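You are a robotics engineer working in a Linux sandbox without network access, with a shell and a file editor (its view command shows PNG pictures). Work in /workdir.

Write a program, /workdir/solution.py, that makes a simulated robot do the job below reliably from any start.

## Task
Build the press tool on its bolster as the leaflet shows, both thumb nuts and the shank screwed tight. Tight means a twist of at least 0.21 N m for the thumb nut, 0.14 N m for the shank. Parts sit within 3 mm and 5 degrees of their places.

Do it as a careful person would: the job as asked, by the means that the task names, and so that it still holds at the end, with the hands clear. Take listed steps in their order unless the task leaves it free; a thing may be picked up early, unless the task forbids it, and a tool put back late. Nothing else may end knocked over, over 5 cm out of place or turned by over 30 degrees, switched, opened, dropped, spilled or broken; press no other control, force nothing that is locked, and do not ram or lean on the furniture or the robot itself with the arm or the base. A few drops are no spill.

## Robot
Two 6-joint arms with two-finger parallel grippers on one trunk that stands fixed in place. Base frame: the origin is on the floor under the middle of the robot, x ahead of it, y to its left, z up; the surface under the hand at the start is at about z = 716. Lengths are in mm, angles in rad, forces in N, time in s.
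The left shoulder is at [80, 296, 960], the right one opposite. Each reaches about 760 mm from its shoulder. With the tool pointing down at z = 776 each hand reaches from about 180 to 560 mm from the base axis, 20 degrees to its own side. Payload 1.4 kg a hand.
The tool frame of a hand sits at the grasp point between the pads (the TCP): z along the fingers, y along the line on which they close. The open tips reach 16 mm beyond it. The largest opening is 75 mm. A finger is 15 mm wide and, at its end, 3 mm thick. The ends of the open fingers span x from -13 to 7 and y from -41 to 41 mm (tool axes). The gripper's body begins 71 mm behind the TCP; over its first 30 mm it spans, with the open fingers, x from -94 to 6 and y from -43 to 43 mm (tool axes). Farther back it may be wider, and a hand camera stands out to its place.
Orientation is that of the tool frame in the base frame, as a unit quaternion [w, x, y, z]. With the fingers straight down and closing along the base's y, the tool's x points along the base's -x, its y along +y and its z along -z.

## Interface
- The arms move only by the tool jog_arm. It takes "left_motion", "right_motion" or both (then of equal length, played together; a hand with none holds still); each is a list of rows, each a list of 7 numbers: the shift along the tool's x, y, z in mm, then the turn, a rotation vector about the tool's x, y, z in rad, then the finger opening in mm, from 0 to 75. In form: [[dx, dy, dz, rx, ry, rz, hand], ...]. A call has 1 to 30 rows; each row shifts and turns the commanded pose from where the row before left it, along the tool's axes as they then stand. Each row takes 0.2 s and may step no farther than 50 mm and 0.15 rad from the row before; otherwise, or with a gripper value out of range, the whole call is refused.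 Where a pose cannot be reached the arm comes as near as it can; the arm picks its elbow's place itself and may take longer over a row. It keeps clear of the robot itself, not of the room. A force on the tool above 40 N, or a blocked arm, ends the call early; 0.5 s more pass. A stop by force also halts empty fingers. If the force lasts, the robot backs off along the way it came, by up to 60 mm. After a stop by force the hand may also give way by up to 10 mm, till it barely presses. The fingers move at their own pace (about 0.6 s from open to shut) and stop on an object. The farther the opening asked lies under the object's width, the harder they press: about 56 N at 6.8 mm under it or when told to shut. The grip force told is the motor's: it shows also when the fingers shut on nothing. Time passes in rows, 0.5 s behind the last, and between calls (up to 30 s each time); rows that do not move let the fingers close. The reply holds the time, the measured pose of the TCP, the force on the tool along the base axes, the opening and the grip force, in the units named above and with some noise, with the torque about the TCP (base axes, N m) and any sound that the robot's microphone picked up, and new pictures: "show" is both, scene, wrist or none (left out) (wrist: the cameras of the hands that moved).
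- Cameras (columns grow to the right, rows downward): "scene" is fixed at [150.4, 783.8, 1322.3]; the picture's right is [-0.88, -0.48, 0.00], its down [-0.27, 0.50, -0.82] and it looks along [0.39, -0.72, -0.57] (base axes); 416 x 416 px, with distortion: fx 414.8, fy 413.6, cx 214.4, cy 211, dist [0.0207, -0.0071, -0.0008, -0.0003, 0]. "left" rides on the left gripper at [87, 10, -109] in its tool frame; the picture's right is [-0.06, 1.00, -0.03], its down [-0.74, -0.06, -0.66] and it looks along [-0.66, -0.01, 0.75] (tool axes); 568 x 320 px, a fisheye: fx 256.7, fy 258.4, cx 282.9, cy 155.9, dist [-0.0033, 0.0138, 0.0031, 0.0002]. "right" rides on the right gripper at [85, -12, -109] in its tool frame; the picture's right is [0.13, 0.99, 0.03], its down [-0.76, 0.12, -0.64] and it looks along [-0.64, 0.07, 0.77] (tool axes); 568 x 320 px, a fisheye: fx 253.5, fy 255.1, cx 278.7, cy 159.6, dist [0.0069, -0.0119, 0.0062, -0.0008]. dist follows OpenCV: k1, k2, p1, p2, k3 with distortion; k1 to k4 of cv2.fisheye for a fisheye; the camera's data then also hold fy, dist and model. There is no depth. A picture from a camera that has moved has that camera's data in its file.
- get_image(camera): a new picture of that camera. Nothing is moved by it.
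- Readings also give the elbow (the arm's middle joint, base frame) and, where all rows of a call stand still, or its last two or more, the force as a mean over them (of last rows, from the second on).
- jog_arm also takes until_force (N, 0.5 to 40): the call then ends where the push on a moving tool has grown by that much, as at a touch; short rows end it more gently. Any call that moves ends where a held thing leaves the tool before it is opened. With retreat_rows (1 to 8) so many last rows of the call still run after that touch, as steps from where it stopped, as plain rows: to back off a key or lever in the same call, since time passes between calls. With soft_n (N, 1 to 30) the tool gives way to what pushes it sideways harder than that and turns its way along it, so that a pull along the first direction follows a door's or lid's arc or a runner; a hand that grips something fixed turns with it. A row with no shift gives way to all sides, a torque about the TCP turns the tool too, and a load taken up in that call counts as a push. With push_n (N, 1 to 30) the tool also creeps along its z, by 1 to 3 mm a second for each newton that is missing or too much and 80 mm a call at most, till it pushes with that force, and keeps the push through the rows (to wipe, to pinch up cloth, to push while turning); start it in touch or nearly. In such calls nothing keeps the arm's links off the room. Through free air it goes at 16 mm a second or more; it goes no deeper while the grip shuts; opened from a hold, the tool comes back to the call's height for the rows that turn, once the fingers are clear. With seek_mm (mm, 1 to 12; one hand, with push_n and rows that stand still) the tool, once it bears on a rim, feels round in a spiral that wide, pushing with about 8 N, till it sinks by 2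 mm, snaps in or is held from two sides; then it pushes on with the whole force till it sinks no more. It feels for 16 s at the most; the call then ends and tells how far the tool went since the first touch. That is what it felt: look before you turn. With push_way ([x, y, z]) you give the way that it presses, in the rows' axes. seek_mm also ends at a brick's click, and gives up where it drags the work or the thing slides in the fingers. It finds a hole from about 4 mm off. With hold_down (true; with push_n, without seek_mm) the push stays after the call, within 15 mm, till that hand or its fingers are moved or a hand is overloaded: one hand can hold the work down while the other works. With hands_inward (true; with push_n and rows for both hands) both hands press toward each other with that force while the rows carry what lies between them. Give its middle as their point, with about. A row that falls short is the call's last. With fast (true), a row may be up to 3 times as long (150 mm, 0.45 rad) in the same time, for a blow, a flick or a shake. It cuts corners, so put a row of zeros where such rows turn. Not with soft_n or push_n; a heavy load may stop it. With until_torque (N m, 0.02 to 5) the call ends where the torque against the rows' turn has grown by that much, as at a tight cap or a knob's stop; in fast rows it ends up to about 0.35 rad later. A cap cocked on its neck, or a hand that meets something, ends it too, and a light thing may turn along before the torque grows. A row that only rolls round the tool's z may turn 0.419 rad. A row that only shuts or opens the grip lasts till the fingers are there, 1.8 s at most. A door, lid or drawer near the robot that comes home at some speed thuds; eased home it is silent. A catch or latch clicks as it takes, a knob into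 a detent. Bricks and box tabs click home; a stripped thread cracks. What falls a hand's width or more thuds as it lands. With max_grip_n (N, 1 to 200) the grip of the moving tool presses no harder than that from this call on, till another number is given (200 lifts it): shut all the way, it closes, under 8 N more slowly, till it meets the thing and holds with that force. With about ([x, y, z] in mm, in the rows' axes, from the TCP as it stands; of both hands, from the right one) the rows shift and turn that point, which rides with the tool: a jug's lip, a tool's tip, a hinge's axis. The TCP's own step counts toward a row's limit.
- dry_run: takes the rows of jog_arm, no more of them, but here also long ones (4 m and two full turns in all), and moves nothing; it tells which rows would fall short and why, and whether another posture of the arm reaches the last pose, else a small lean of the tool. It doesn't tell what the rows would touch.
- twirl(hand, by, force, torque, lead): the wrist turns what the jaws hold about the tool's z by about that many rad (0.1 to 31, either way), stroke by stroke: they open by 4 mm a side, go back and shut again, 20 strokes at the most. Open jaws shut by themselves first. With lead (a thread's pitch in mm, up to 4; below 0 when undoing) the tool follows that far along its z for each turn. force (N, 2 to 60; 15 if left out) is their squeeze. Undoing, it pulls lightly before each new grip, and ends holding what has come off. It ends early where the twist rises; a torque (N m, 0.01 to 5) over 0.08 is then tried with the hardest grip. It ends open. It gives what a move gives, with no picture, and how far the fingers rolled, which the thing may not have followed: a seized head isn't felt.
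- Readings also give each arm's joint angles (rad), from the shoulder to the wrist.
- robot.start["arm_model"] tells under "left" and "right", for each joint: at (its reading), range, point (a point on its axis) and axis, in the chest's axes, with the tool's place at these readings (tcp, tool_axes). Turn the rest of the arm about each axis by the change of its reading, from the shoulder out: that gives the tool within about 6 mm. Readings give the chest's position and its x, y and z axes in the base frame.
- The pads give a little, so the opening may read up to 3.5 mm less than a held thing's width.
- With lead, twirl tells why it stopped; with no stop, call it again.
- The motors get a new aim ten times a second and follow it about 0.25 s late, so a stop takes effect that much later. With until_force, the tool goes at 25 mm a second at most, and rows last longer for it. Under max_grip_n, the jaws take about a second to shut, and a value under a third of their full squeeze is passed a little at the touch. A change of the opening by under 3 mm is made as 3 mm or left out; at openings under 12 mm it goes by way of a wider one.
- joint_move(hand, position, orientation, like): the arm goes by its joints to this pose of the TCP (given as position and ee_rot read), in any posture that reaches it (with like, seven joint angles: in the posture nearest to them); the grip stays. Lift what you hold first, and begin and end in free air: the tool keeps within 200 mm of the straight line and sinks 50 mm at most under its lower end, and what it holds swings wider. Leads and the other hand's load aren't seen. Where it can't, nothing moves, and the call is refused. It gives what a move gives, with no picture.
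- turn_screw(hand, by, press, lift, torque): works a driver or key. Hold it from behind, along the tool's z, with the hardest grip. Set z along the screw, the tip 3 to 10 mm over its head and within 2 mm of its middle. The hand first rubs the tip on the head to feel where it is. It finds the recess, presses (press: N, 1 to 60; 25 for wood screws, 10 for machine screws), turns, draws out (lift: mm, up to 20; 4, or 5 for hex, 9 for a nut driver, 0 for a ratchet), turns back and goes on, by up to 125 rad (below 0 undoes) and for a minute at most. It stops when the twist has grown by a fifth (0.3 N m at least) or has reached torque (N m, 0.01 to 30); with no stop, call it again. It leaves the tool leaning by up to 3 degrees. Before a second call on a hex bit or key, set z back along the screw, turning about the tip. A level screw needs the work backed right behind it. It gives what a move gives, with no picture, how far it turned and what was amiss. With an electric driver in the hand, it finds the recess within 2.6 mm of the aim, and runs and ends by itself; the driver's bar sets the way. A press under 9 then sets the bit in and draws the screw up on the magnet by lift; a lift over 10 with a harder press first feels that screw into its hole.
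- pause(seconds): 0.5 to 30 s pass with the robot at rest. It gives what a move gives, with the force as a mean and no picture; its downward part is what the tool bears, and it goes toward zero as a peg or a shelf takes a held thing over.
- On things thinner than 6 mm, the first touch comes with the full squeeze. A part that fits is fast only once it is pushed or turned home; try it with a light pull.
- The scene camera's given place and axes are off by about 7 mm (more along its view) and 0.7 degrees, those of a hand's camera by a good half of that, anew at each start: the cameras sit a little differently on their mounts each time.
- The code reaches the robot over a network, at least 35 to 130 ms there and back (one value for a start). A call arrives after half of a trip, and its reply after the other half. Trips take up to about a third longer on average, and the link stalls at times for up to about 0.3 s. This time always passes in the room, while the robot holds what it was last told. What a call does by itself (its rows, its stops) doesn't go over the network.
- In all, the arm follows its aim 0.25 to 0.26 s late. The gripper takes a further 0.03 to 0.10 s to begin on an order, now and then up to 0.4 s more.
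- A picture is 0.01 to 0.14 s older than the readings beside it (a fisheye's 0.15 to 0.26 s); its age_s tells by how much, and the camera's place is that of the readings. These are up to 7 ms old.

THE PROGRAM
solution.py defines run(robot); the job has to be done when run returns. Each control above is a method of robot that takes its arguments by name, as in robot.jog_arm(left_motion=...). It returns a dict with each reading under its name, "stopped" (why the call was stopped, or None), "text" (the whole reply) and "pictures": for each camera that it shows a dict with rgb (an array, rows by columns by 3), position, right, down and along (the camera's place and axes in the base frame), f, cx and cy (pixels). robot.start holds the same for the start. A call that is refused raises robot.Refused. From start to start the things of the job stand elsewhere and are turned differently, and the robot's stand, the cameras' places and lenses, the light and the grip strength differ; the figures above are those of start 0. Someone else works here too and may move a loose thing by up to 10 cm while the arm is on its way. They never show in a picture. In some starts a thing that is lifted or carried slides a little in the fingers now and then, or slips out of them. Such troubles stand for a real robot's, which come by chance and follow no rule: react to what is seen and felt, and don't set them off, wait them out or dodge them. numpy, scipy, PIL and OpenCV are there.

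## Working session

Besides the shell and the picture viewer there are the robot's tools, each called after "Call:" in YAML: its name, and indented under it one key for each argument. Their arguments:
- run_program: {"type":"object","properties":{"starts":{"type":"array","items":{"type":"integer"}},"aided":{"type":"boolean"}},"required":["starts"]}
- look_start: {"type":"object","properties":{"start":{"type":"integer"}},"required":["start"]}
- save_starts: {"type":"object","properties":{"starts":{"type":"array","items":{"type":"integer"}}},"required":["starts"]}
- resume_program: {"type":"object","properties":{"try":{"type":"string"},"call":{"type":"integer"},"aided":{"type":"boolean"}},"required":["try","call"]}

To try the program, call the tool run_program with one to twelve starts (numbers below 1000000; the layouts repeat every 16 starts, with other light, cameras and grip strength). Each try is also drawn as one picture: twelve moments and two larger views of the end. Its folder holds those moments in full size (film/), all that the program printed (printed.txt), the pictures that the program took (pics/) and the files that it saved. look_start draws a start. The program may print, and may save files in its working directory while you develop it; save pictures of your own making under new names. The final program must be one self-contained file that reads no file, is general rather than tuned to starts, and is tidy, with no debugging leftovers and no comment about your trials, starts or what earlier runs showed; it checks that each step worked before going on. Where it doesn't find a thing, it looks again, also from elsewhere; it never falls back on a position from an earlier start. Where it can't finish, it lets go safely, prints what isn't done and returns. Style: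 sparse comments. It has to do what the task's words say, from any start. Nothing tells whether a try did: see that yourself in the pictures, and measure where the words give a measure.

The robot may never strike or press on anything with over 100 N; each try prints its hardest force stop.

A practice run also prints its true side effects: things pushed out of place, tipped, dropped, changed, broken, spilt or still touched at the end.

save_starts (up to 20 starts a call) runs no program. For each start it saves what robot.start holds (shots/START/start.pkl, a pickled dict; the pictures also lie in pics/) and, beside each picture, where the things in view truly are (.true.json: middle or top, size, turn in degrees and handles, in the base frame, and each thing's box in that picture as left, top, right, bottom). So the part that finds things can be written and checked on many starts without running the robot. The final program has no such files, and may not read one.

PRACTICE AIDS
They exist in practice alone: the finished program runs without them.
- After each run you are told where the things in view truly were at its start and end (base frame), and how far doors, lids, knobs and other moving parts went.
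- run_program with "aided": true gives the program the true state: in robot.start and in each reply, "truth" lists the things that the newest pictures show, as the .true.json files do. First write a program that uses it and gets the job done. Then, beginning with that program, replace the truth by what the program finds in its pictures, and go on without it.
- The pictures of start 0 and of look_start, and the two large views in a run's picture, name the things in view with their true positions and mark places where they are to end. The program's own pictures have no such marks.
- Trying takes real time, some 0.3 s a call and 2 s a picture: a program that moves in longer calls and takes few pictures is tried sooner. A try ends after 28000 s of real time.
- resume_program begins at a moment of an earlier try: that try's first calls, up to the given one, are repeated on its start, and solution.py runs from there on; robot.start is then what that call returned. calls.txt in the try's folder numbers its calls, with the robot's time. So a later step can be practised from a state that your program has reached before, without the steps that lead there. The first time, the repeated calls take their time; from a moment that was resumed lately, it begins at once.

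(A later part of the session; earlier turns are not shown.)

```bash
cd /workdir; cat src/h_plan.py
```

```text
# ---------------------------------------------------------------- planning

PAD = np.array([-1.5, 0, TIP - 7])
TIPS = np.array(FINGER[0][:4])
TRUNK_MIDDLE, TRUNK_HALF, SHOULDER_POST = 100 * Z, np.array([148, 423, 28]), np.array([43, 290])
PITCHES = np.radians(np.arange(-174, 181, 6))
GRASP_AXES = np.array([[tool_axes(turn, pitch) for turn in np.arange(24) * np.pi / 12] for pitch in PITCHES])
FLIP = rot(np.pi * Y)


def trunk_room(arm, q):
    """How far an arm stays outside the berth that the robot gives its own body."""
    balls = arm.balls(q)
    post = np.column_stack([norm((balls - arm.base)[:, :2]), balls[:, 2]]) - SHOULDER_POST
    gaps = np.minimum(norm((abs(balls - TRUNK_MIDDLE) - TRUNK_HALF).clip(0)), norm(post.clip(0)))
    return (gaps - BALL_RADII)[len(LINK_BALLS):].min() - arm.berths["body"]


def apart(arm, q, other_q):
    """How far an arm stays outside the berth that the robot gives the other."""
    gaps = norm(arm.balls(q)[:, None] - arm.partner.balls(other_q)) - BALL_RADII - BALL_RADII[:, None]
    return gaps.min() - arm.berths["other arm"]


def clearance(bench, arm, T, gap, part=None, pose=None):
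    """How far the hand at T stays from the parts, the leaflet and the trunk.

    The fingers may go down to the bench and onto the given part, which is taken to be at pose.
    """
    near = [p.skin for p in bench.parts if p is not part and norm(p.centre - T[:3, 3]) < 330]
    points = carry(inv(T), np.vstack(near + [-1e3 * Z]))
    own = points[:0] if part is None else carry(inv(T) @ pose, part.shape.skin)
    room = trunk_room(arm, arm.postures(T))
    for k, solid in enumerate(arm.hand(gap) + arm.camera):
        spare = 0 if k in (0, 3) else 3
        close = points if k in (0, 1, 3, 4) else np.vstack([points, own])
        close = close[norm(close - solid.centre) < solid.radius + 30]
        outer = carry(T, solid.points)
        room = min(room, solid.distance(close).min(initial=30) - spare, outer[:, 2].min() - spare if spare else 30,
                   bench.leaflet.distance(outer).min() - 3)
    return room


def links_room(bench, arm, q):
    """How far the forearm and the wrist stay from the parts."""
    points = np.vstack([p.skin for p in bench.parts] + [-1e3 * Z])
    return (norm(arm.balls(q)[:, None] - points).min(1) - BALL_RADII)[:len(LINK_BALLS)].min()


def travel_room(bench, arm, q):
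    """How far the hand and what it holds stay from everything around."""
    T = arm.true_pose(q)
    rooms = [carry(T, TIP * Z)[2], clearance(bench, arm, T, max(arm.gap, arm.opening), arm.held, T @ arm.grasp)]
    if arm.held:
        held = arm.held.at(nudged(T @ arm.grasp, -arm.held.shape.sag * Z))
        rooms += [held.skin[:, 2].min(), bench.leaflet.distance(held.skin).min()]
        rooms += [held.gap_to(p) for p in bench.parts if p is not arm.held]
    return min(rooms)


def raised(arm, q, height):
    """Joint angles with the tool lifted to a height, and drawn in if it has to be."""
    T = arm.true_pose(q)
    inward = unit((arm.base - T[:3, 3]) * [1, 1, 0])
    for back in range(0, 150, 5):
        up = q + arm.postures(nudged(T, max(0, height - T[2, 3]) * Z + back * inward)) - arm.postures(T)
        if up[2] > min(q[2], 0.6) - 0.01:
            break
    return up.clip(arm.limits[0] + 0.04, arm.limits[1] - 0.04)


def route(bench, arm, goal):
    """The lowest free way to the goal's joint angles: up, across, slowing, and down."""
    low, high = sorted([arm.pose[2, 3], arm.true_pose(goal)[2, 3]])
    allowance = 16 - min(0, apart(arm, arm.q, arm.partner.q))
    best = 3, None
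    for level in np.arange(low, high + 190, 20):
        up, down = ([raised(arm, q, z) for z in np.arange(level, arm.true_pose(q)[2, 3] + 1, -25)] + [q] for q in (arm.q, goal))
        length = abs((down[0] - up[0]) * [500, 330, 330, 200, 200, 130]).max() + 1
        across = np.linspace(up[0], down[0], int(length / 16) + 2)
        room = allowance + min(apart(arm, q, arm.partner.q) for q in [*up, *across[::2], *down])
        for q in across[::-1]:
            room = min(room, travel_room(bench, arm, q)) if room > best[0] else room
        if room > best[0]:
            slowing = [down[0] + (up[0] - down[0]) * left / length for left in (26, 8) if length > 2 * left]
            best = room + 0.5, up[-2::-1] + up[:-1][:1] + slowing + down
            note("  route", level - low, level - high, room)
        if room > 15:
            break
    if best[1] is None:
        raise Trouble("there is no free way")
    return best[1]


def lookout(bench, arm, part, work):
    """A tool pose from which an arm sees, from the side, the part that the other holds; work lists that one's postures."""
    worker, hand, foot = arm.partner, arm.partner.pose, part.T[:3, 3] - part.shape.sag * Z
    solids = [s.at(hand) for s in worker.hand(worker.gap) + worker.camera]
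    solids += [s for p in bench.parts if p is not part and norm(p.centre - foot) < 300 for s in p.solids]
    marks = np.vstack([part.skin[part.shape.skin[:, 2] < 15] - down * Z for down in (0, 12 + part.shape.sag)])
    costs, poses = [], []
    for turn, slope in itertools.product(np.linspace(-1.2, 1.2, 17), (0.35, 0.5, 0.7)):
        bearing = heading(foot - arm.base) + turn
        way = rot(bearing * Z) @ rot(slope * Y) @ X
        hidden = np.any([solid.hides(foot - 220 * way, marks) for solid in solids], 0).mean()
        for distance, aside, tilt in itertools.product((175, 200, 230, 270, 330), (-0.7, -0.5, 0.5, 0.7), (0.8, 1.05)):
            R = tool_axes(bearing + aside, tilt - slope)
            poses.append(frame(foot - distance * way - R @ arm.mount[:3, 3], R))
            costs.append(distance / 100 + 4 * hidden - 2.5 * min(abs(way @ hand[:3, 1]), 0.75) + abs(aside) + 0.3 * abs(turn))
    postures = arm.postures(np.array(poses))
    for berth, k in itertools.product((8, 0), np.argsort(costs)):
        if (arm.leeway(postures[k]) > 0.12 and min(apart(arm, postures[k], q) for q in work) > berth
                and poses[k][2, 3] > 45 and clearance(bench, arm, poses[k], 0) > 20
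                and min(apart(arm, q, worker.q) for q in np.linspace(arm.q, postures[k], 12)[1:]) > 0):
            note("  lookout", berth, costs[k], min(costs), poses[k][:3, 3], (poses[k] @ arm.mount)[:3, 3] - foot)
            return poses[k]


class Seat:
    """A pose for a part, on the bench or on a body of other parts.

    mouths are the heights above it at which the part has to find an opening;
    from the height slack it slides home by itself; force is the most that it is pushed with;
    stir tells that it has to shove loose plates into line on its way.
    """

    def __init__(self, pose, body=(), mouths=(), slack=0.0, force=4.0, stir=False, cost=0.0):
        self.pose, self.body, self.mouths, self.slack = pose, body, mouths, slack
        self.force, self.stir, self.cost = force, stir, cost

    @property
    def T(self):
        return self.body[0].T @ self.pose if self.body else self.pose

    def holds(self, part):
        miss = inv(self.T) @ part.T
        return norm(miss[:2, 3]) < 3 and -12 < miss[2, 3] < 2.6 and miss[2, 2] > 0.99


def pinches(axes, spots):
    """Tool poses with these axes that have the pads at the spots, or as low as the bench allows."""
    poses = np.tile(np.eye(4), (*axes.shape[:2], 1, 1))
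    poses[..., :3, :3], poses[..., :3, 3] = axes, spots - axes @ PAD
    poses[..., 2, 3] = np.maximum(poses[..., 2, 3], 1.3 - (axes[..., 2, :] @ TIPS.T).min(-1))
    return poses


def square_grasps(shape, T):
    """Tool poses for a part at T, by the hand's pitch against the part and its turn about the part's axis."""
    bottom, top = shape.rounds[0, 3:] if shape.round else shape.blocks[0, 2:]
    axes = GRASP_AXES if shape.round and abs(T[2, 2]) > 0.8 else GRASP_AXES[:, ::12]
    end = np.where(np.cos(PITCHES) > -0.01, 1, -1)[:, None]
    overhang = (end[..., None] * axes[..., 2, :] @ (PAD - TIPS).T).max(-1)
    flanged = shape.rounds[:, 2].max(initial=0) > shape.width
    depth = np.minimum(min(0.42 * (top - bottom), 30), top - bottom - (4 if flanged else 1.5) - overhang)
    return pinches(T[:3, :3] @ axes, carry(T, (np.where(end > 0, top, bottom) - end * depth)[..., None] * Z))


def rough_grasps(shape, T):
    """Tool poses that take a plate or a lying part aslant or by its ends: only good for moving it on the bench."""
    yaws = heading(T[:3, 2 * shape.round]) + np.array((-0.55, -0.3, 0.3, 0.55) + (1.2, 1.57, 1.94) * shape.round)
    axes = np.array([[tool_axes(yaw + turn, tilt) for turn in (0, np.pi)] for yaw in yaws for tilt in np.linspace(-0.9, 0.9, 13)])
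    middle = carry(T, (shape.height if shape.round else shape.blocks[0, 3]) / 2 * Z)
    return pinches(axes.reshape(-1, 2 - shape.round, 3, 3), middle)


def span(shape, tool):
    """How wide a part is between the fingers of a tool that has this pose against it."""
    points = carry(inv(tool), shape.skin)
    between = FINGERS[1][0].distance(points * [1, 0, 1]) < 1
    return 2 * abs(points[between, 1]).max(initial=shape.width / 2)


Stop = namedtuple("Stop", "arm part seat square tool opening lift")


class Station:
    """What it costs each arm to hold a part at a seat, for each of the square or the rough grasps."""

    def __init__(self, bench, arms, part, seat, square=True):
        self.bench, self.arms, self.part, self.seat, self.square = bench, arms, part, seat, square
        self.poses = (square_grasps if square else rough_grasps)(part.shape, seat.T)
        tilt = np.arccos(-self.poses[..., 2, 2].clip(-1, 1))
        costs = []
        for arm in arms:
            q = arm.postures(self.poses)
            lifted = arm.postures(frame(max(28, 14 + part.shape.sag + max(seat.mouths, default=0)) * Z) @ self.poses)
            leeway = np.minimum(arm.leeway(q), arm.leeway(lifted))
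            eyes = (self.poses @ arm.mount)[..., :3, 3]
            mouth = carry(seat.T, (max(seat.mouths, default=0) + 2) * Z)
            blind = np.any([solid.hides(mouth, eyes) for p in seat.body for solid in p.solids], 0)
            cost = (0.5 * tilt + (1 + 2 * bool(seat.mouths)) * tilt ** 2 + 1.5 * blind
                    + 3 * (0.3 - leeway).clip(0) + 1.5 * (1.25 - q[..., 2]).clip(0)
                    + 0.05 * abs(q[..., 5]) + 0.5 * (-self.poses[..., 2, 0]).clip(None, 0) ** 2)
            low = (self.poses[..., 2, :3] @ np.vstack([s.points for s in arm.housing + arm.camera]).T).min(-1)
            costs.append(np.where((leeway > 0.06) & (low + self.poses[..., 2, 3] > 4), cost + seat.cost, np.inf))
        self.by_turn = np.array(costs)
        self.costs = self.by_turn.min(-1)
        self.checked = {}

    def check(self, k, grasp):
        """Settles the cost for one arm and grasp, with the room that the hand has."""
        arm, part, best, choice = self.arms[k], self.part, np.inf, None
        for turn in np.argsort(self.by_turn[k, grasp]):
            tool = inv(self.seat.T) @ self.poses[grasp, turn]
            width = span(part.shape, tool)
            for opening, lift in itertools.product(np.minimum([width + 16, width + 9], 75), {0, self.seat.slack}):
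                cost = self.by_turn[k, grasp, turn] + 0.043 * (width + 16 - opening) + 0.6 * (lift > 0)
                if cost < best and opening > width + 6:
                    T = nudged(self.seat.T, lift * Z)
                    room = min(clearance(self.bench, arm, T @ tool, gap, part, T) for gap in (opening, width))
                    cost += 0.12 * max(0, 8 - room) + 0.6 * max(0, 3 - room) if room > 1 else np.inf
                    if cost < best:
                        best, choice = cost, Stop(arm, part, self.seat, self.square, tool, opening, lift)
        self.costs[k, grasp], self.checked[k, grasp] = best, choice

    def as_held(self):
        """If a hand has the part already, leaves only the grasp that it has."""
        for k, arm in enumerate(self.arms):
            if arm.held is self.part:
                use = k, abs(wrap(PITCHES - np.arctan2(-arm.grasp[0, 2], -arm.grasp[2, 2]))).argmin()
                self.costs[:] = np.inf
                self.costs[use], self.checked[use] = 0.0, None
        return self


def cheapest_way(stations, sources, limit=40.0):
    """The first two stops on the best way from one of the first stations to the last, if there is one."""
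    while True:
        costs = np.array([station.costs.ravel() for station in stations])
        legs = costs[:, None] + costs + 2.0
        total, before, _ = dijkstra(legs.min(-1), indices=range(sources), min_only=True, return_predecessors=True)
        if total[-1] > limit:
            return []
        way, grasps = [len(stations) - 1], stations[0].costs.shape[1]
        while way[0] >= sources:
            way.insert(0, before[way[0]])
        uses = [(stations[n], divmod(legs[a, b].argmin(), grasps)) for a, b in zip(way, way[1:]) for n in (a, b)]
        if all(use in station.checked for station, use in uses):
            note("  way", total[-1], [(s.seat.T[:3, 3].round(), u[0], round(np.degrees(PITCHES[u[1]])) if s.square else "r%d" % u[1], round(s.costs[u], 2)) for s, u in uses])
            return [station.checked[use] for station, use in uses[:2]]
        for station, use in uses:
            if use not in station.checked:
                station.check(*use)


def relays(bench, part):
    """Seats where a part can wait for another grip: free patches of bench, a hole in the rack, or its top."""
    taken = (bench.margin < 45) | (bench.leaflet.distance(CELLS) < 40) | (CELLS[..., 0] < 190)
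    for solid in (solid for other in bench.parts if other is not part for solid in other.solids):
        hull = cv2.convexHull(((solid.points - CELLS[0, 0]) / CELL)[:, [1, 0]].round().astype(np.int32))
        taken = cv2.fillConvexPoly(taken.astype(np.uint8), hull, 1) > 0
    free = (ndimage.distance_transform_edt(~taken) * CELL).clip(0, 45)
    shape, seats = part.shape, []
    for rest in shape.rests[:1 + (shape.round and part.T[2, 2] < 0.8)]:
        on_end = shape.round and rest[2, 2] > 0.8
        wobbly = on_end and shape.height > 3 * shape.rounds[:, 2].min()
        for yaw in np.arange(0, 0.1 if on_end else np.pi * (1 + shape.round), np.pi / 6):
            T = frame(R=rot(yaw * Z)) @ rest
            footprint = np.zeros((71, 71), np.uint8)
            footprint[tuple((carry(T, shape.skin)[:, :2] / CELL + 35).round().astype(int).T)] = 1
            room = cv2.erode(free.astype(np.float32), footprint)
            for y in (-260, -110, 0, 110, 260):
                cell = np.unravel_index(np.argmax(room - 0.15 * norm(CELLS - [330, y, 0]) - 99 * (room < 14)), room.shape)
                if room[cell] >= 14:
                    seats.append(Seat(frame(CELLS[cell]) @ T, cost=0.5 * wobbly + 0.01 * (45 - room[cell])))
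    for rack in bench.named("rack") * (not shape.round):
        if all(rack.gap_to(p) > 3 for p in bench.parts if p not in (rack, part)):
            seats += [Seat(frame(rack.shape.height * Z, rot(k * np.pi / 8 * Z)), [rack], cost=0.5) for k in range(8)]
    return seats + [Seat(pose, [rack], [depth]) for rack, pose, depth in bench.holes(shape)]


def plan(bench, arms, part, goal, starts=None):
    """Where to take a part, and where to put it next, on its way to the goal."""
    station = partial(Station, bench, arms, part)
    sources, last = [station(seat).as_held() for seat in starts or [Seat(part.T)]], station(goal)
    if len(part.solids) == 1 and part.T[2, 2] < 0.8 and not any(arm.held for arm in arms):
        sources += [station(Seat(source.seat.T @ frame(part.shape.height * Z, FLIP))) for source in sources]
    return (cheapest_way(sources + [last], len(sources), 6.0)
            or cheapest_way(sources + [station(seat) for seat in relays(bench, part)] + [last], len(sources)))


def plan_aside(bench, arms, part, square=True):
    """Where to take a part, and where to leave it handy."""
    seats = [seat for seat in relays(bench, part) if square or abs(seat.T[2, 2] - part.T[2, 2]) < 0.5]
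    stations = [Station(bench, arms, part, seat, square) for seat in seats + [Seat(part.T)]]
    stations[-1].as_held()
    return seats and cheapest_way(stations, len(seats))[::-1]


Drag = namedtuple("Drag", "arm part tool shift")


def plan_drag(bench, arms, part, goal):
    """How shut fingers, laid flat on a far part, can draw it within reach; or a move that first clears their way."""
    def blockers(T):
        def room(scene):
            return min(min(clearance(scene, arm, pose, 0), links_room(scene, arm, q)) for pose, q in zip(poses, postures))

        poses = np.array([nudged(T, share * shift + lift * Z) for share in np.linspace(0, 1, 4) for lift in (0, 20)])
        postures = arm.postures(poses)
        if arm.leeway(postures).min() > 0.06 and room(bench.only(fixed)) > 1:
            return [p for p in others if p not in fixed and min(room(bench.only([p])), 8) < min(room(bench.only([])), 8)]

    arm = min(arms, key=lambda arm: norm(part.centre - arm.base))
    out, others = (part.centre - arm.base) * [1, 1, 0], [p for p in bench.parts if p is not part]
    fixed, ends = bench.built + bench.named("rack"), []
    for swerve in (0, -0.3, 0.3):
        for length in np.arange(16, norm(out) - 560, 8):
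            end = part.at(nudged(part.T, -length * rot(swerve * Z) @ unit(out)))
            if min(map(end.gap_to, others)) < 16:
                break
            ends.append(Seat(end.T, cost=abs(swerve) + 0.01 * length))
    stops = ends and plan(bench.only(fixed + [part]), arms, part, goal, ends)
    if stops:
        shift = part.at(stops[0].seat.T).centre - part.centre
        rim = max(part.skin, key=lambda point: point @ (3 * Z - unit(shift)))
        rim = part.centre * [1, 1, 0] + (rim - part.centre) @ unit(shift) * unit(shift) + rim[2] * Z
        axes = [tool_axes(heading(out), tilt) @ rot(roll * Z) for tilt in np.arange(0.7, 1.35, 0.02) for roll in (-1.5, 1.5)]
        poses = [frame(rim + 4 * Z - (TIP - 4) * R[:, 2], R) for R in axes]
        ways = [(T, blockers(T)) for T in poses]
        note("  drags", shift, [None if b is None else len(b) for _, b in ways])
        for T, blocking in sorted((way for way in ways if way[1] is not None), key=lambda way: len(way[1]))[:1]:
            return plan_aside(bench, arms, blocking[0]) if blocking else Drag(arm, part, inv(part.T) @ T, shift)


def next_moves(bench, arms, part, goal):
    """Moves that get a part nearer to its goal, the best first; a neighbour may have to make way."""
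    neighbours = sorted((p for p in bench.parts if p is not part and bench.loose(p)), key=part.gap_to)
    for other in neighbours:
        if other.lying and part.gap_to(other) < 1.5:
            yield plan_aside(bench, arms, other) or plan_aside(bench, arms, other, square=False)
    yield plan(bench, arms, part, goal)
    for other in [part] + [p for p in neighbours if part.gap_to(p) < 60]:
        yield plan_aside(bench, arms, other)
        if other.lying or not other.shape.round:
            yield plan_aside(bench, arms, other, square=False)
    yield plan_drag(bench, arms, part, goal)
```

```bash
cd /workdir; cat src/i_hand.py
```

```text
# ---------------------------------------------------------------- handling a part

SLIPS = corners(np.arange(-8, 8.1), [0], np.arange(-7, 7.1))
AIMS = corners(*[np.arange(-4, 4.1, 0.2)] * 2, [0]).reshape(41, 41, 3)
WIGGLE = np.array([12, 20, 16, 22, 22, 18]) * 1e-3
HEFT = 37e-6  # N / mm^3


class Lost(Trouble):
    """A part is not where it was thought to be."""

    def __init__(self, part):
        super().__init__(f"the {part.name} is not where it was")
        self.part = part


class Hold:
    """A part in an arm's fingers. It may slide and pitch between the pads, so both cameras watch it."""

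    def __init__(self, bench, arm):
        self.bench, self.arm, self.part = bench, arm, arm.held
        self.spin = np.eye(4)

    def track(self, shots, hint=0.0):
        """Finds the part between the pads; hint is how much lower than thought a touch suggests it to be."""
        part, others = self.part, [p for p in self.bench.parts if p is not self.part]
        tool, G = shots[0].tool, self.arm.grasp
        part.put(tool @ frame(G[:3, 3] * [1, 0, 1], tool_axes(0, np.arctan2(-G[0, 2], -G[2, 2])).T))
        down = -tool[2, :3] * [1, 0, 1]
        slips = SLIPS + (hint / 2 * down).round()
        surprises = slips - 0.75 * np.outer((slips @ down).clip(*sorted((0, hint))), down)
        pad, shifts = tool @ frame(PAD), slips @ tool[:3, :3].T
        lever = norm(carry(inv(pad), part.skin)[:, ::2]).max()
        pitches = np.arange(-int(0.4 * lever), int(0.4 * lever) + 1) / lever
        turns = [nudged(np.eye(4), turn=pitch * tool[:3, 1], about=pad[:3, 3]) for pitch in pitches]
        depth = 1.0 if shots[1:] else 0.01
        odds = -np.log1p(norm(surprises / [1, 1, depth ** 3]) ** 2) - 1.5 * np.log1p((pitches[:, None] / 0.02) ** 2)
        for shot, lines in zip(shots, (part.rims, part.outline)):
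            points, tangents = lines(shot, others)
            plain = shot.without_edges([p.outline(shot, self.bench.parts) for p in others if p.gap_to(part) < 40])
            odds += [plain.agreement(carry(T, points), tangents @ T[:3, :3].T, shifts) for T in turns]
            odds -= len(points) * (0.015 * norm(surprises) + 0.008 * lever * abs(pitches)[:, None])
        i, j = np.unravel_index(odds.argmax(), odds.shape)
        part.put(frame(shifts[j]) @ turns[i] @ part.T)
        spread = [0.2 + 0.5 * depth, 0.3, 0.7 * depth, 0.004, (0.1 + 0.6 * depth) / lever, 0.008 * (not part.shape.round)]
        fit = fit_pose([part], shots, others, spread, pad, (2, 1.5, 1.2))
        self.arm.grasp = inv(tool) @ part.T
        note("  track", slips[j, ::2], round(pitches[i] * 1e3), fit[0][:6] * [1, 1, 1, 1e3, 1e3, 1e3], fit[2])

    def slide(self, shots, hint):
        """Looks whether the part has slid a long way down, as it can while it is carried."""
        part, tool = self.part, shots[0].tool
        others = [p for p in self.bench.parts if p is not part]
        plains = [shot.without_edges([p.outline(shot, others) for p in others if p.gap_to(part) < 60]) for shot in shots]
        drops, down = np.arange(-2, 36), tool[:3, :3] @ (-tool[2, :3] * [1, 0, 1])
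        shifts = np.outer(np.arange(-3, 4), cross(down, tool[:3, 1]))
        merits = 6 / len(shots) * ((drops < 4) | (abs(drops - hint) < 2))
        for (k, drop), view in itertools.product(enumerate(drops), plains):
            points, tangents = part.at(nudged(part.T, drop * down)).outline(view, others)
            merits[k] += view.agreement(points, tangents, shifts).max() - 0.15 * len(points)
        drop = drops[merits.argmax()]
        note("  slide", hint, drop, merits[drops >= 4].max() - merits[drops < 4].max())
        self.arm.grasp = inv(tool) @ nudged(part.T, drop * (drop >= 4) * down)

    def check(self):
        if self.arm.slipped:
            raise Trouble(f"the {self.part.name} slipped from the fingers")

    def foot(self, seat):
        """Where the part is against its seat."""
        return (self.arm.pose @ self.arm.grasp)[:3, 3] - seat.T[:3, 3]

    def height(self, seat):
        """How far the part's highest end is above its seat."""
        ends = np.outer([-1, 1], np.max(self.part.shape.bores[:, 0], initial=0) * X)
        return carry(inv(seat.T) @ self.arm.pose @ self.arm.grasp, ends)[:, 2].max()

    def tool(self, seat, shift):
        return nudged(seat.T @ self.spin, shift) @ inv(self.arm.grasp)

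    def sight(self, seat, hint=0.0):
        self.check()
        shots = watch(self.bench, self.arm, seat.body)
        clear = self.foot(seat)[2] > max(seat.mouths) + 9
        if clear:
            self.slide(shots, hint)
        self.track(shots, 0.0 if clear else hint)
        note("  SIGHT", self.foot(seat), offset(seat.T @ self.spin, self.arm.pose @ self.arm.grasp)[3:] * 1e3)
        dump("sight", (shots, self.bench.parts, self.part, seat))

    def put(self, stop):
        arm, seat = self.arm, stop.seat
        foot, top = self.foot(seat), max(seat.mouths, default=0)
        engaged = norm(foot[:2]) < 3.5 and foot[2] < top - 1.5
        wanted = inv(seat.T) @ arm.pose if engaged else stop.tool
        across = (wanted @ arm.grasp)[:3, 1]
        self.spin = frame(R=rot((heading(across) - np.pi / 2 if self.part.shape.round else np.pi * (across[1] < 0)) * Z))
        if not engaged:
            withdraw(arm, 30)
            travel(self.bench, arm, self.tool(seat, (top + 14 + self.part.shape.sag) * Z))
            look(self.bench, arm)
        self.check()
        if seat.mouths:
            post = lookout(self.bench, arm.partner, self.part, [arm.q, arm.postures(self.tool(seat, 0 * Z))])
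            if post is not None:
                arm.partner.opening = 0
                travel(self.bench, arm.partner, post)
                look(self.bench, arm.partner)
            self.insert(seat, stop.lift)
            self.part.put(nudged(seat.T, max(0, self.foot(seat)[2]) * (stop.lift == 0) * Z))
        else:
            arm.reach(self.tool(seat, 4 * Z), (3, 3, 2.5))
            self.lower(seat, 0, seat.force)
            self.part.put(nudged(seat.T, self.foot(seat) * [1, 1, 0]))
        self.check()
        release(arm, min(stop.opening, arm.gap + 12))

    def insert(self, seat, goal):
        """Brings the part down to a height over its seat, backing off and starting afresh where it jams."""
        self.sight(seat)
        for force, back in [(6, 0), (12, 0), (18, 3), (18, 3), (18, max(seat.mouths) + 8)] * 2:
            self.enter(seat)
            height = self.lower(seat, goal, min(force, seat.force))
            if height > goal + 1.2:
                self.sight(seat, min((height - level for level in (0, *seat.mouths)), key=abs).clip(-7, 7))
            if self.height(seat) < goal + max(1.2 if force < seat.force else 2.4, seat.slack / 3):
                return
            if back:
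                withdraw(self.arm, back if back < 8 else back - height)
        raise Trouble(f"the {self.part.name} jams")

    def enter(self, seat):
        """Pecks at the likeliest spot that is left until the part has dropped into each opening."""
        arm, odds = self.arm, {mouth: (1 + norm(AIMS / 0.8) ** 2) ** -2 for mouth in seat.mouths}
        for attempt in range(9 + 4 * len(seat.mouths)):
            mouth = next((mouth for mouth in seat.mouths if self.height(seat) > mouth - 2), None)
            if mouth is None:
                return
            aim = AIMS.reshape(-1, 3)[blur(odds[mouth], 2.5).argmax()] + mouth * Z
            if arm.reach(self.tool(seat, aim), (2, 2, 2), above=6, tries=4):
                above = self.foot(seat)[2] - seat.mouths[0]
                withdraw(arm, 15 * (above > -2))
                self.sight(seat, max(above, 0))
                continue
            self.sight(seat)
            if arm.reach(self.tool(seat, aim), (0.5, 0.5, 3.5), above=5.5, tries=5, turn=0.03 if self.part.shape.round else 0.004):
                continue
            arm.dip(max(0, self.foot(seat)[2] - mouth), 2.5)
            foot = self.foot(seat) - mouth * Z
            self.sight(seat, max(foot[2], 0))
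            if -2 < self.height(seat) - mouth < -0.5:
                self.lower(seat, mouth - 4, 4)
                self.sight(seat)
            note("PECK", self.part.name, attempt, aim[:2], foot, self.foot(seat)[:2], self.height(seat) - mouth)
            if self.height(seat) > mouth - 2:
                odds[mouth] *= 1 - 0.6 * np.exp(-(norm(AIMS - foot * [1, 1, 0]) / 0.9) ** 2)
        raise Trouble(f"the {self.part.name} does not go in")

    def lower(self, seat, goal, most):
        """Guides the part down to a height over its seat, pressing and wiggling where it sticks."""
        arm, force = self.arm, 0.0
        height = self.foot(seat)[2]
        while height > goal:
            path = arm.line(self.tool(seat, height * Z), self.tool(seat, max(goal - 2, height - (8 if force else 20)) * Z), 2.5)
            way = np.tanh((path[-1] - arm.solve(self.tool(seat, height * Z))) / 0.003)
            path += path[-1:] * (1 if not force else 14 if seat.stir else 5)
            beats = np.arange(len(path))[::-1, None] * (force > 0)
            stir = np.sin(2.6 * (beats // 2) + [0, np.pi / 2, 0]) * [1, 1, 0] * (beats > 1) * (force / 2 + 2)
            push = (stir - force / 2 * Z if seat.stir else -force * Z) @ arm.rates()[:3] / STIFFNESS
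            push = push / max(1, abs(push).max() / 0.3) + WIGGLE * np.sin(beats * [1.6, 1.9, 1.4, 1.5, 1.3, 1.7])
            arm.send([q + arm.lead(q, way) + extra for q, extra in zip(path, push)])
            before, height = height, self.foot(seat)[2]
            note("  lower", force, self.foot(seat), offset(seat.T @ self.spin, arm.pose @ arm.grasp)[3:] * 1e3, felt(arm)[0])
            if before - height < (1.5 if force else 4):
                if force >= most or force and height < goal + 1.2:
                    break
                force = min(force + 6, most)
        return height


def look(bench, arm, slack=1.0):
    """A registered picture; it is taken again if the arm seems to have crept."""
    for _ in range(2):
        shot, expected = arm.shoot(), arm.bias.copy()
        if arm.held:
            arm.held.put(shot.tool @ arm.grasp)
        if norm((bench.register(shot, slack).wobble - expected) / WOBBLE) < 8:
            break
        note("!! again", shot.wobble / WOBBLE)
        arm.send([], 3)
    if arm.held:
        arm.held.put(shot.tool @ arm.grasp)
    return shot


def watch(bench, arm, body):
    """Pictures of a body of parts, lined up with its first, from an arm and from the other unless that is parked."""
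    shots = [look(bench, viewer, 1.5) for viewer in [arm] + [arm.partner] * (not arm.partner.parked)]
    base, whole = body[0], bench.group(body[0])
    shares = [bench.align(shot, whole, 1.5 * WOBBLE) for shot in shots]
    if max(shares) < 0.45 and bench.settle(whole, shots, 16) < 0.4:
        raise Lost(whole[0])
    if base is not whole[0]:
        before = base.T
        fit = fit_pose([base], shots, bench.parts, [0.7, 0.7, 0.3, 0.002, 0.002, 0.008])
        move_all([p for p in whole if p.centre[2] > before[2, 3] - 1 and p is not base], base.T @ inv(before))
        note("  base", fit[0][:6] * [1, 1, 1, 1e3, 1e3, 1e3], fit[2])
    return [shot for shot, share in zip(shots, shares) if max(bench.align(shot, [base], WOBBLE), share) > 0.45 or shot.arm is arm]


def height_left(bench, arm, part, seat, least):
    """Looks how far a part that was let go still stands above its seat; least is how clearly it has to show."""
    expected = (part.T - seat.T)[2, 3]
    shots = watch(bench, arm, seat.body)
    plains = [shot.without_edges([p.outline(shot, bench.parts) for p in seat.body if p is not part]) for shot in shots]
    heights = np.arange(-2, max(seat.mouths) + 1.5, 0.5)
    merits = -2.5 * np.log1p(((heights - expected) / 1.5) ** 2)
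    for (k, height), view in itertools.product(enumerate(heights), plains):
        part.put(nudged(seat.T, height * Z))
        merits[k] += view.agreement(*part.rims(view, bench.parts), np.zeros((1, 3)))[0]
        merits[k] += 15 * part.tint(view, bench.parts) * (part.colour not in ("grey", "gold"))
    height = heights[merits.argmax()]
    part.put(nudged(seat.T, height * Z))
    fit = fit_pose([part], shots, bench.parts, [0.5, 0.5, 0.5, 0.004, 0.004, 0.006], reaches=(2, 1.5, 1.2))
    note("SEEN", part.name, expected, height, max(merits), max(merits[abs(heights - height) > 2.5]), best_shift([part], plains, bench.parts, 0.5, 0.5)[0], offset(seat.T, part.T)[:3], fit[2])
    dump("seen", (shots, bench.parts, part, seat))
    if best_shift([part], plains, bench.parts, 0.5, 0.5)[0] < least:
        raise Lost(part)
    return (part.T - seat.T)[2, 3]


def travel(bench, arm, T):
    """Takes the tool to T. Where room is short there, it lines up above before it comes down."""
    arm.bias[:] = 0
    goal = arm.solve(T)
    lifted = (raised(arm, goal, T[2, 3] + z) for z in range(0, 100, 8))
    above = next((q for q in lifted if travel_room(bench, arm, q) > 11), goal)
    start = arm.true_pose(above)
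    arm.follow(route(bench, arm, above))
    arm.sync()
    if start[2, 3] > T[2, 3] + 4:
        note("  lined up", start[2, 3] - T[2, 3])
        look(bench, arm)
        arm.reach(start, (2, 2, 5), tries=3, turn=0.03)
        arm.follow(arm.line(start, T, 6))


def park(bench, arm):
    if not arm.parked:
        travel(bench, arm, arm.parking)


def make_room(bench, arm):
    """Parks the other arm; this one goes first if it is in the way."""
    try:
        park(bench, arm.partner)
    except Trouble:
        arm.partner.sync()
        park(bench, arm)
        park(bench, arm.partner)


def withdraw(arm, height):
    arm.follow([raised(arm, arm.q, arm.pose[2, 3] + z) for z in np.linspace(0, height, int(height / 7) + 2)[1:]], 1)


def release(arm, opening):
    covered = arm.held.skin[:, 2].max() - carry(arm.pose, TIP * Z)[2] if arm.held else 30
    arm.load = 0.0
    arm.ease()
    arm.grip(opening)
    arm.held, arm.grasp = None, np.eye(4)
    withdraw(arm, 14 + max(0, covered))


def confirm(bench, part, shot):
    """Updates a part's place from a close picture, or raises Lost."""
    before, (radius, least) = part.T, (4, 0.08) if part.shape.round else (12, 0.35)
    if len(shot.knots) < 5:
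        bench.align(shot, bench.group(part), [2, 2, 1.5, 0, 0, 0])
    share = bench.settle(bench.group(part), [shot], radius)
    evidence = bench.evidence(part, [shot])
    note("  confirm", offset(before, part.T)[[0, 1, 5]] * [1, 1, 1e3], share, evidence)
    dump("confirm", (shot, bench.parts, part))
    if evidence is not None and min(evidence, share - 0.2) < least * 0.5 ** bench.doubts(part):
        raise Lost(part)


def drag(bench, arm, part, tool, shift):
    """Draws a part along under the fingertips; it has to be looked for afterwards."""
    make_room(bench, arm)
    arm.opening = 0
    travel(bench, arm, nudged(part.T @ tool, 20 * Z))
    confirm(bench, part, look(bench, arm))
    T = part.T @ tool
    arm.reach(nudged(T, 4 * Z), (2, 2, 3), turn=0.05)
    note("DRAG", offset(T, arm.pose)[:3], felt(arm)[0], true_of(arm, part))
    arm.load = -2.0
    arm.follow(arm.line(nudged(T, 4 * Z), T, 2), 2)
    note("DRAG", offset(T, arm.pose)[:3], felt(arm)[0], true_of(arm, part))
    arm.follow(arm.line(T, nudged(T, shift), 4), 1)
    note("DRAG", offset(T, arm.pose)[:3], felt(arm)[0], true_of(arm, part), shift)
    arm.load = 0.0
    withdraw(arm, 30)
    part.put(nudged(part.T, shift))
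    bench.forget(part)


def pick(bench, stop):
    arm, part = stop.arm, stop.part
    part.put(stop.seat.T)
    hover = (14 + max(0, part.solids[0].points[:, 2].max() - carry(part.T @ stop.tool, TIP * Z)[2])) * Z
    make_room(bench, arm)
    arm.opening = stop.opening
    travel(bench, arm, nudged(part.T @ stop.tool, hover))
    confirm(bench, part, look(bench, arm))
    T = part.T @ stop.tool
    arm.reach(nudged(T, hover - 4 * Z), (2.5, 2.5, 5), tries=3, turn=0.03)
    arm.follow(arm.line(nudged(T, hover - 4 * Z), nudged(T, 5 * Z), 6))
    if arm.reach(T, (1.4, 1.4, 1.0), turn=0.03) > 5:
        withdraw(arm, hover[2])
        raise Trouble(f"the fingers do not get down to the {part.name}")
    arm.grip(0)
    note("GRIP", part.name, arm.gap - part.shape.width, offset(T, arm.pose)[:3])
    if not part.shape.width - 2.5 < arm.gap < (span(part.shape, stop.tool) + 1.2 if stop.square else 75):
        release(arm, max(arm.gap + 8, stop.opening))
        raise Lost(part)
    shot = look(bench, arm)
    if not stop.square:
        bench.settle([part], [shot], 8, np.linspace(-0.6, 0.6, 25))
    arm.held, arm.grasp, arm.load = part, inv(shot.tool) @ part.T, HEFT * part.shape.volume
    if stop.square:
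        Hold(bench, arm).track([shot])
    dump("grip", (shot, bench.parts, part))
```

```bash
cd /workdir; cat src/f_bench.py
```

```text
# ---------------------------------------------------------------- what is on the bench

CELL = 3.0
CELLS = np.dstack(np.meshgrid(np.arange(90, 870, CELL), np.arange(-690, 690, CELL), [0], indexing="ij"))
ON_BENCH = [2, 2, 0, 0, 0, 0.06]
ANYHOW = [2, 2, 2, 0.08, 0.08, 0.08]
LEANS = [(0, 0), (1, 0), (0.5, 0.2), (0.5, -0.2), (0.9, 0.4), (0.9, -0.4)]  # share of a ledge's height, and slope
LYING_TURNS = np.add.outer([0, np.pi], np.linspace(-0.5, 0.5, 11)).ravel()
LEAFLET_LEAN = 0.44


def cells_of(points):
    return tuple(((points - CELLS[0, 0])[..., :2] / CELL).round().astype(int).clip(0, np.array(CELLS.shape[:2]) - 1).T)


def poll(shots, colour, points):
    """The share of the pictures that show a colour at each point."""
    votes, voices = 0.0, 0.03
    for shot in shots:
        pixels, rays = shot.pixels(points), shot.eye - points
        weight = shot.sample(pixels, shot.open_pixels) * (norm(rays) < 620) * abs(rays[..., 2]) * 250 ** 2 / norm(rays) ** 3
        votes, voices = votes + weight * shot.shows(colour, pixels), voices + weight
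    return (votes / voices).astype(np.float32)


def best_yaws(yaws, merit):
    """For each cell, the highest merit over the yaws, and the yaw that has it."""
    best, chosen = -np.inf, 0.0
    for yaw in yaws:
        merits = merit(yaw)
        best, chosen = np.maximum(merits, best), np.where(merits > best, yaw, chosen)
    return best, chosen


def likeness(part, shots, yaws, ground=CELLS):
    """For each cell, how far the colours suggest that the part lies there, and at which of the yaws."""
    def merit(yaw):
        inner, outer = part.coloured(around @ rot(yaw * Z))[0], abs(shadow.distance(around @ rot(yaw * Z)) - 11) < 4
        return cv2.filter2D(votes, -1, inner / max(inner.sum(), 1) - outer / outer.sum())

    steps = np.arange(-int(norm(part.skin[:, :2]).max() / CELL) - 5, 0) * CELL
    steps = np.concatenate([steps, [0], -steps[::-1]])
    around = corners(steps, steps, [0]).reshape(len(steps), -1, 3)
    votes = poll(shots, part.cue, ground + part.coloured(around)[1] * Z)
    shadow = Solid(np.vstack([part.solids[0].points * [1, 1, 0] + z * Z for z in (-1, 1)]))
    return best_yaws(yaws, merit)


def peaks(heights, count, least):
    heights = blur(heights.astype(np.float32), 0.6)
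    rows, cols = np.nonzero((heights == cv2.dilate(heights, np.ones((9, 9)))) & (heights > least))
    return sorted(zip(rows, cols), key=lambda cell: -heights[cell])[:count]


def nearest_views(shots, point, count=6):
    framing = [shot for shot in shots if shot.sees(point + 15 * spokes(4)).any() and norm(shot.eye - point) < 620]
    return sorted(framing, key=lambda shot: norm(shot.eye - point))[:count]


class Bench:
    """The knots, the leaflet and the parts, as far as they are known."""

    def __init__(self, shots):
        self.marks = calibrate(shots)
        self.parts, self.built, self.missed = [], [], []
        self.resize(0.97)
        self.leaflet = self.find_leaflet(shots)
        patches = ndimage.label(ndimage.binary_opening(poll(shots, "wood", CELLS) > 0.5, np.ones((7, 7))))[0]
        wood = cv2.findNonZero((patches == 1 + np.bincount(patches.ravel())[1:].argmax()).astype(np.uint8))
        top = cv2.fillConvexPoly(np.zeros(patches.shape, np.uint8), cv2.convexHull(wood), 1)
        self.margin = ndimage.distance_transform_edt(top) * CELL
        plates = [part for name in list(KINDS)[:5] for _, part in self.candidates(name, shots)[:1]]
        fits = [fit_pose([part], nearest_views(shots, part.centre, 8), [], ON_BENCH + [0.04], reaches=(4, 3, 2, 1.5, 1.5))
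                for part in plates]
        self.resize(self.size * (1 + np.median([x[6] for x, _, share in fits if share > 0.7] or [0])))

    def resize(self, size):
        self.size = size
        self.shapes = {name: Shape(kind, size) for name, kind in KINDS.items()}

    def new(self, name, T):
        return Part(name, self.shapes[name], T)

    def named(self, name):
        return [part for part in self.parts if part.name == name]

    def missing(self):
        return [name for name, kind in KINDS.items() if len(self.named(name)) < kind.count]

    def only(self, parts):
        bench = copy.copy(self)
        bench.parts = parts
        return bench

    def loose(self, part):
        return self.group(part)[0].name not in ("bolster", "rack")

    def forget(self, part):
        self.parts.remove(part)
        self.missed.append(part)

    def doubts(self, part):
        """How often such a part has been missed at this place."""
        return sum(p.name == part.name and norm(p.centre - part.centre) < 6 for p in self.missed)

    def find_leaflet(self, shots):
        """A wedge behind the straight edge where bench wood meets leaning paper."""
        paper, wood = poll(shots, "grey", CELLS), poll(shots, "wood", CELLS)
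        shape = Shape(Kind(1, "grey", [(40, 330, 0, 2)], [], []), 1.0).solids[0]
        steps = np.arange(-60, 61) * CELL
        around = corners(steps, steps, [1]).reshape(len(steps), -1, 3)
        best = -1.0, None
        for yaw in np.arange(-0.6, 0.6, 0.025):
            behind, before = (shape.distance(around @ rot(yaw * Z) + d * X) < 0 for d in (-20, 20))
            merit = (cv2.filter2D(paper - wood, -1, behind / behind.sum(), borderType=cv2.BORDER_CONSTANT)
                     + cv2.filter2D(wood, -1, before / before.sum(), borderType=cv2.BORDER_CONSTANT)) - CELLS[..., 0] / 2000
            if merit.max() > best[0]:
                best = merit.max(), frame(CELLS.reshape(-1, 3)[merit.argmax()], rot(yaw * Z))
        face = best[1] @ frame(R=rot(LEAFLET_LEAN * Y))
        across = np.arange(-360, 361, CELL)
        strip = carry(face, corners([0], across, range(6, 40, 3))).reshape(len(across), -1, 3)
        gain = np.cumsum((poll(shots, "grey", strip) - poll(shots, "wood", strip) * 0.7 - 0.1).mean(1))
        ends = across[gain[across < -165].argmin()] - 8, across[across > 165][gain[across > 165].argmax()] + 8
        return Solid(np.vstack([carry(face, corners([-3], ends, (0, 340))), carry(best[1], corners([190], ends, [0]))]))

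    def evidence(self, part, views):
        """How surely pictures show the part where it is thought to be; None if it is out of sight."""
        others = [p for p in self.parts if p is not part]
        grid = corners(*(np.linspace(a.min(), a.max(), 12)[1:-1] for a in part.solids[0].points.T[:2]), [0])
        on_top, level = part.coloured(grid)
        spots, votes = grid[on_top] + level * Z, []
        for view in views:
            seen = view.sees(spots, [solid for p in others for solid in p.solids])
            if seen.sum() > 0.4 * len(seen):
                votes.append(view.shows(part.colour, view.pixels(spots[seen])[None]).mean())
        return best_shift([part], views, others, 0)[0] * min(1.0, 0.3 + np.mean(votes)) if votes else None

    def settle(self, parts, views, radius, turns=(0,), ledge=0.0):
        """Moves parts as one to where they show best, within radius, by one of the turns, and maybe onto a ledge."""
        others, centre = [p for p in self.parts if p not in parts], parts[0].solids[0].centre
        steps = 32 * np.arange(-(radius // 32), radius // 32 + 1)
        motions = [nudged(np.eye(4), jump, turn * Z, centre)
                   @ nudged(np.eye(4), lift * ledge * Z, slope * cross(Z, parts[0].T[:3, 2]), centre)
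                   for jump in corners(steps, steps, [0]) for turn in turns for lift, slope in (LEANS if ledge else LEANS[:1])]
        tried = [best_shift([p.at(motion @ p.T) for p in parts], views, others, min(radius, 16)) for motion in motions]
        ranked = [frame(tried[k][1]) @ motions[k] for k in np.argsort([-merit for merit, _ in tried])]
        move_all(parts, next((m for m in ranked if not ledge or self.vacant(parts[0].at(m @ parts[0].T))), ranked[0]))
        return fit_pose(parts, views, others, ANYHOW if ledge else ON_BENCH, frame(parts[0].centre))[2]

    def group(self, part):
        """The part with all that moves along with it, the carrier first."""
        racks = [[rack] + [p for p in self.parts if p.shape.round and rack.distance(p.T[:3, 3]) < 0]
                 for rack in self.named("rack")]
        return next(list(parts) for parts in (self.built, *racks, [part]) if part in parts)

    def align(self, shot, parts, spread):
        """Moves the shot so that it shows the parts where they are thought to be; returns how well they fit."""
        before = parts[0].T
        x, _, share = fit_pose(parts, [shot], self.parts, spread)
        motion = before @ inv(parts[0].T)
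        move_all(parts, motion)
        if share > 0.4:
            shot.move(motion)
        note("  align", len(parts), x[:6] * [1, 1, 1, 1e3, 1e3, 1e3], share)
        return share

    def register(self, shot, slack=1.0):
        """Finds where a picture was taken from, by the knots and the large parts around."""
        count = locate(shot, self.marks, slack)
        note("  look", count, shot.wobble * [1, 1, 1, 1e3, 1e3, 1e3])
        large = [p for p in self.parts if not p.shape.round and p not in (shot.arm.held, shot.arm.partner.held)
                 and norm(p.centre - shot.eye) < 400 and shot.sees(p.skin).mean() > 0.15]
        if large:
            large.sort(key=lambda p: norm(p.centre - shot.tool[:3, 3]))
            if self.align(shot, large, WOBBLE * (1 if count >= 5 else 2)) < 0.6 and count < 6:
                merit, shift = best_shift(large, [shot], self.parts, 16)
                note("!! coarse", merit, shift)
                if merit > 0.25:
                    shot.move(frame(-shift))
                    self.align(shot, large, 4 * WOBBLE)
        return shot

    def ground(self):
        """The cells, raised onto the plates and the rack."""
        ground = CELLS.copy()
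        for block in (part.solids[0] for part in self.parts if not part.shape.round):
            under = block.distance(CELLS + block.centre[2] * Z) < 0
            ground[under, 2] = ground[under, 2].clip(block.points[:, 2].max())
        return ground

    def holes(self, shape):
        """(rack, pose against it, depth) for the rack's empty holes in which such a part can stand."""
        for rack in self.named("rack") * shape.round:
            for x, y, diameter, floor, top in rack.shape.bores:
                *_, width, _, length = shape.rounds[-1]
                depth = min(length, top - floor)
                pose = frame([x, y, top - depth])
                if 1 < diameter - width < 3 and all(norm(p.centre[:2] - (rack.T @ pose)[:2, 3]) > 15 for p in self.parts):
                    yield rack, pose, depth

    def candidates(self, name, shots, any_face=False, area=True):
        """(evidence, part) for the places in an area of cells where such a part may lie, the likeliest first."""
        shape, ground, found = self.shapes[name], self.ground(), []
        for face, odds in zip((1, 0, 2) if name == "shank" else (0, 1, 2), (1.0, 0.9, 0.8)[:3 if any_face else 1]):
            rest = shape.rests[face]
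            on_end = abs(rest[2, 2]) > 0.9
            yaws = [0.0] if shape.round and on_end else np.arange(0, np.pi * (2 - on_end), 0.2 if shape.round else 0.06)
            turns = [0] if len(yaws) == 1 else [-0.03, 0, 0.03] if on_end else LYING_TURNS
            heights, chosen = likeness(self.new(name, rest), shots, yaws, ground if shape.round else CELLS)
            heights *= (self.margin > 4) & area
            for cell in peaks(heights, 5 + 7 * (len(yaws) == 1), 0.15):
                part = self.new(name, frame(CELLS[cell], rot(chosen[cell] * Z)) @ rest)
                views = nearest_views(shots, part.centre)
                ledge = ground[..., 2][cells_of(part.skin)].max() * shape.round
                if views and self.vacant(part.at(nudged(part.T, ledge * Z)), 6):
                    self.settle([part], views, 6, turns, ledge)
                    weight = (1 if on_end else heights[cell] / heights.max()) * odds * 0.7 ** self.doubts(part)
                    found.append((weight * (self.evidence(part, views) or 0.0), part))
        for rack, pose, _ in list(self.holes(shape)) * any_face:
            part = self.new(name, rack.T @ pose)
            views = nearest_views(shots, part.centre)
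            fit_pose([part], views, self.parts, [0.7, 0.7, 0, 0.03, 0.03, 0])
            found.append((2.5 * 0.7 ** self.doubts(part) * (self.evidence(part, views) or 0.0), part))
        return sorted(found, key=lambda entry: -entry[0])

    def vacant(self, part, overlap=2.5):
        hosts = [rack for rack, pose, _ in self.holes(part.shape) if norm(offset(rack.T @ pose, part.T)[:3]) < 4]
        return self.leaflet.distance(part.centre) > 0 and all(part.gap_to(p) > -overlap for p in self.parts if p not in hosts)

    def find_rack(self, shots):
        """The rack shows by the bright tops of the pins that stand in it."""
        slots = [(name, np.array([x, -RACK_ROW, RACK_FLOOR]) * self.size) for name, x in RACK_SLOTS]
        tops = {name: cv2.dilate(likeness(self.new(name, frame(p * Z)), shots, [0.0])[0], np.ones((3, 3)))
                for name, p in slots[1:3]}
        heights, chosen = best_yaws(np.arange(0, 2 * np.pi, 0.04), lambda yaw: sum(
            np.roll(tops[name].clip(0, 0.6), -(rot(yaw * Z) @ p / CELL).round().astype(int)[:2], (0, 1)) for name, p in slots))
        for cell in peaks(heights * (self.margin > 35), 12, 0.5):
            T = frame(CELLS[cell], rot(chosen[cell] * Z))
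            parts = [self.new("rack", T)] + [self.new(name, T @ frame(p)) for name, p in slots]
            if self.settle(parts, nearest_views(shots, T[:3, 3] + 40 * Z, 8), 6, (-0.04, 0, 0.04)) > 0.55:
                self.parts += parts
                return

    def find(self, shots, least, any_face, area=True):
        """Adds the missing parts for which the shots give at least this much evidence."""
        if "rack" in self.missing():
            self.find_rack(shots)
        for large in (True, False):
            views = [shot.without(self.parts) for shot in shots]
            found = [entry for name in self.missing() if name != "rack" and self.shapes[name].round != large
                     for entry in self.candidates(name, views, any_face, area)]
            for evidence, part in sorted(found, key=lambda entry: -entry[0]):
                ok = evidence > least and part.name in self.missing() and self.vacant(part)
                note("cand", part.name, round(evidence, 2), part.centre.round(), ok, self.vacant(part))
                if ok:
                    self.parts.append(part)
```

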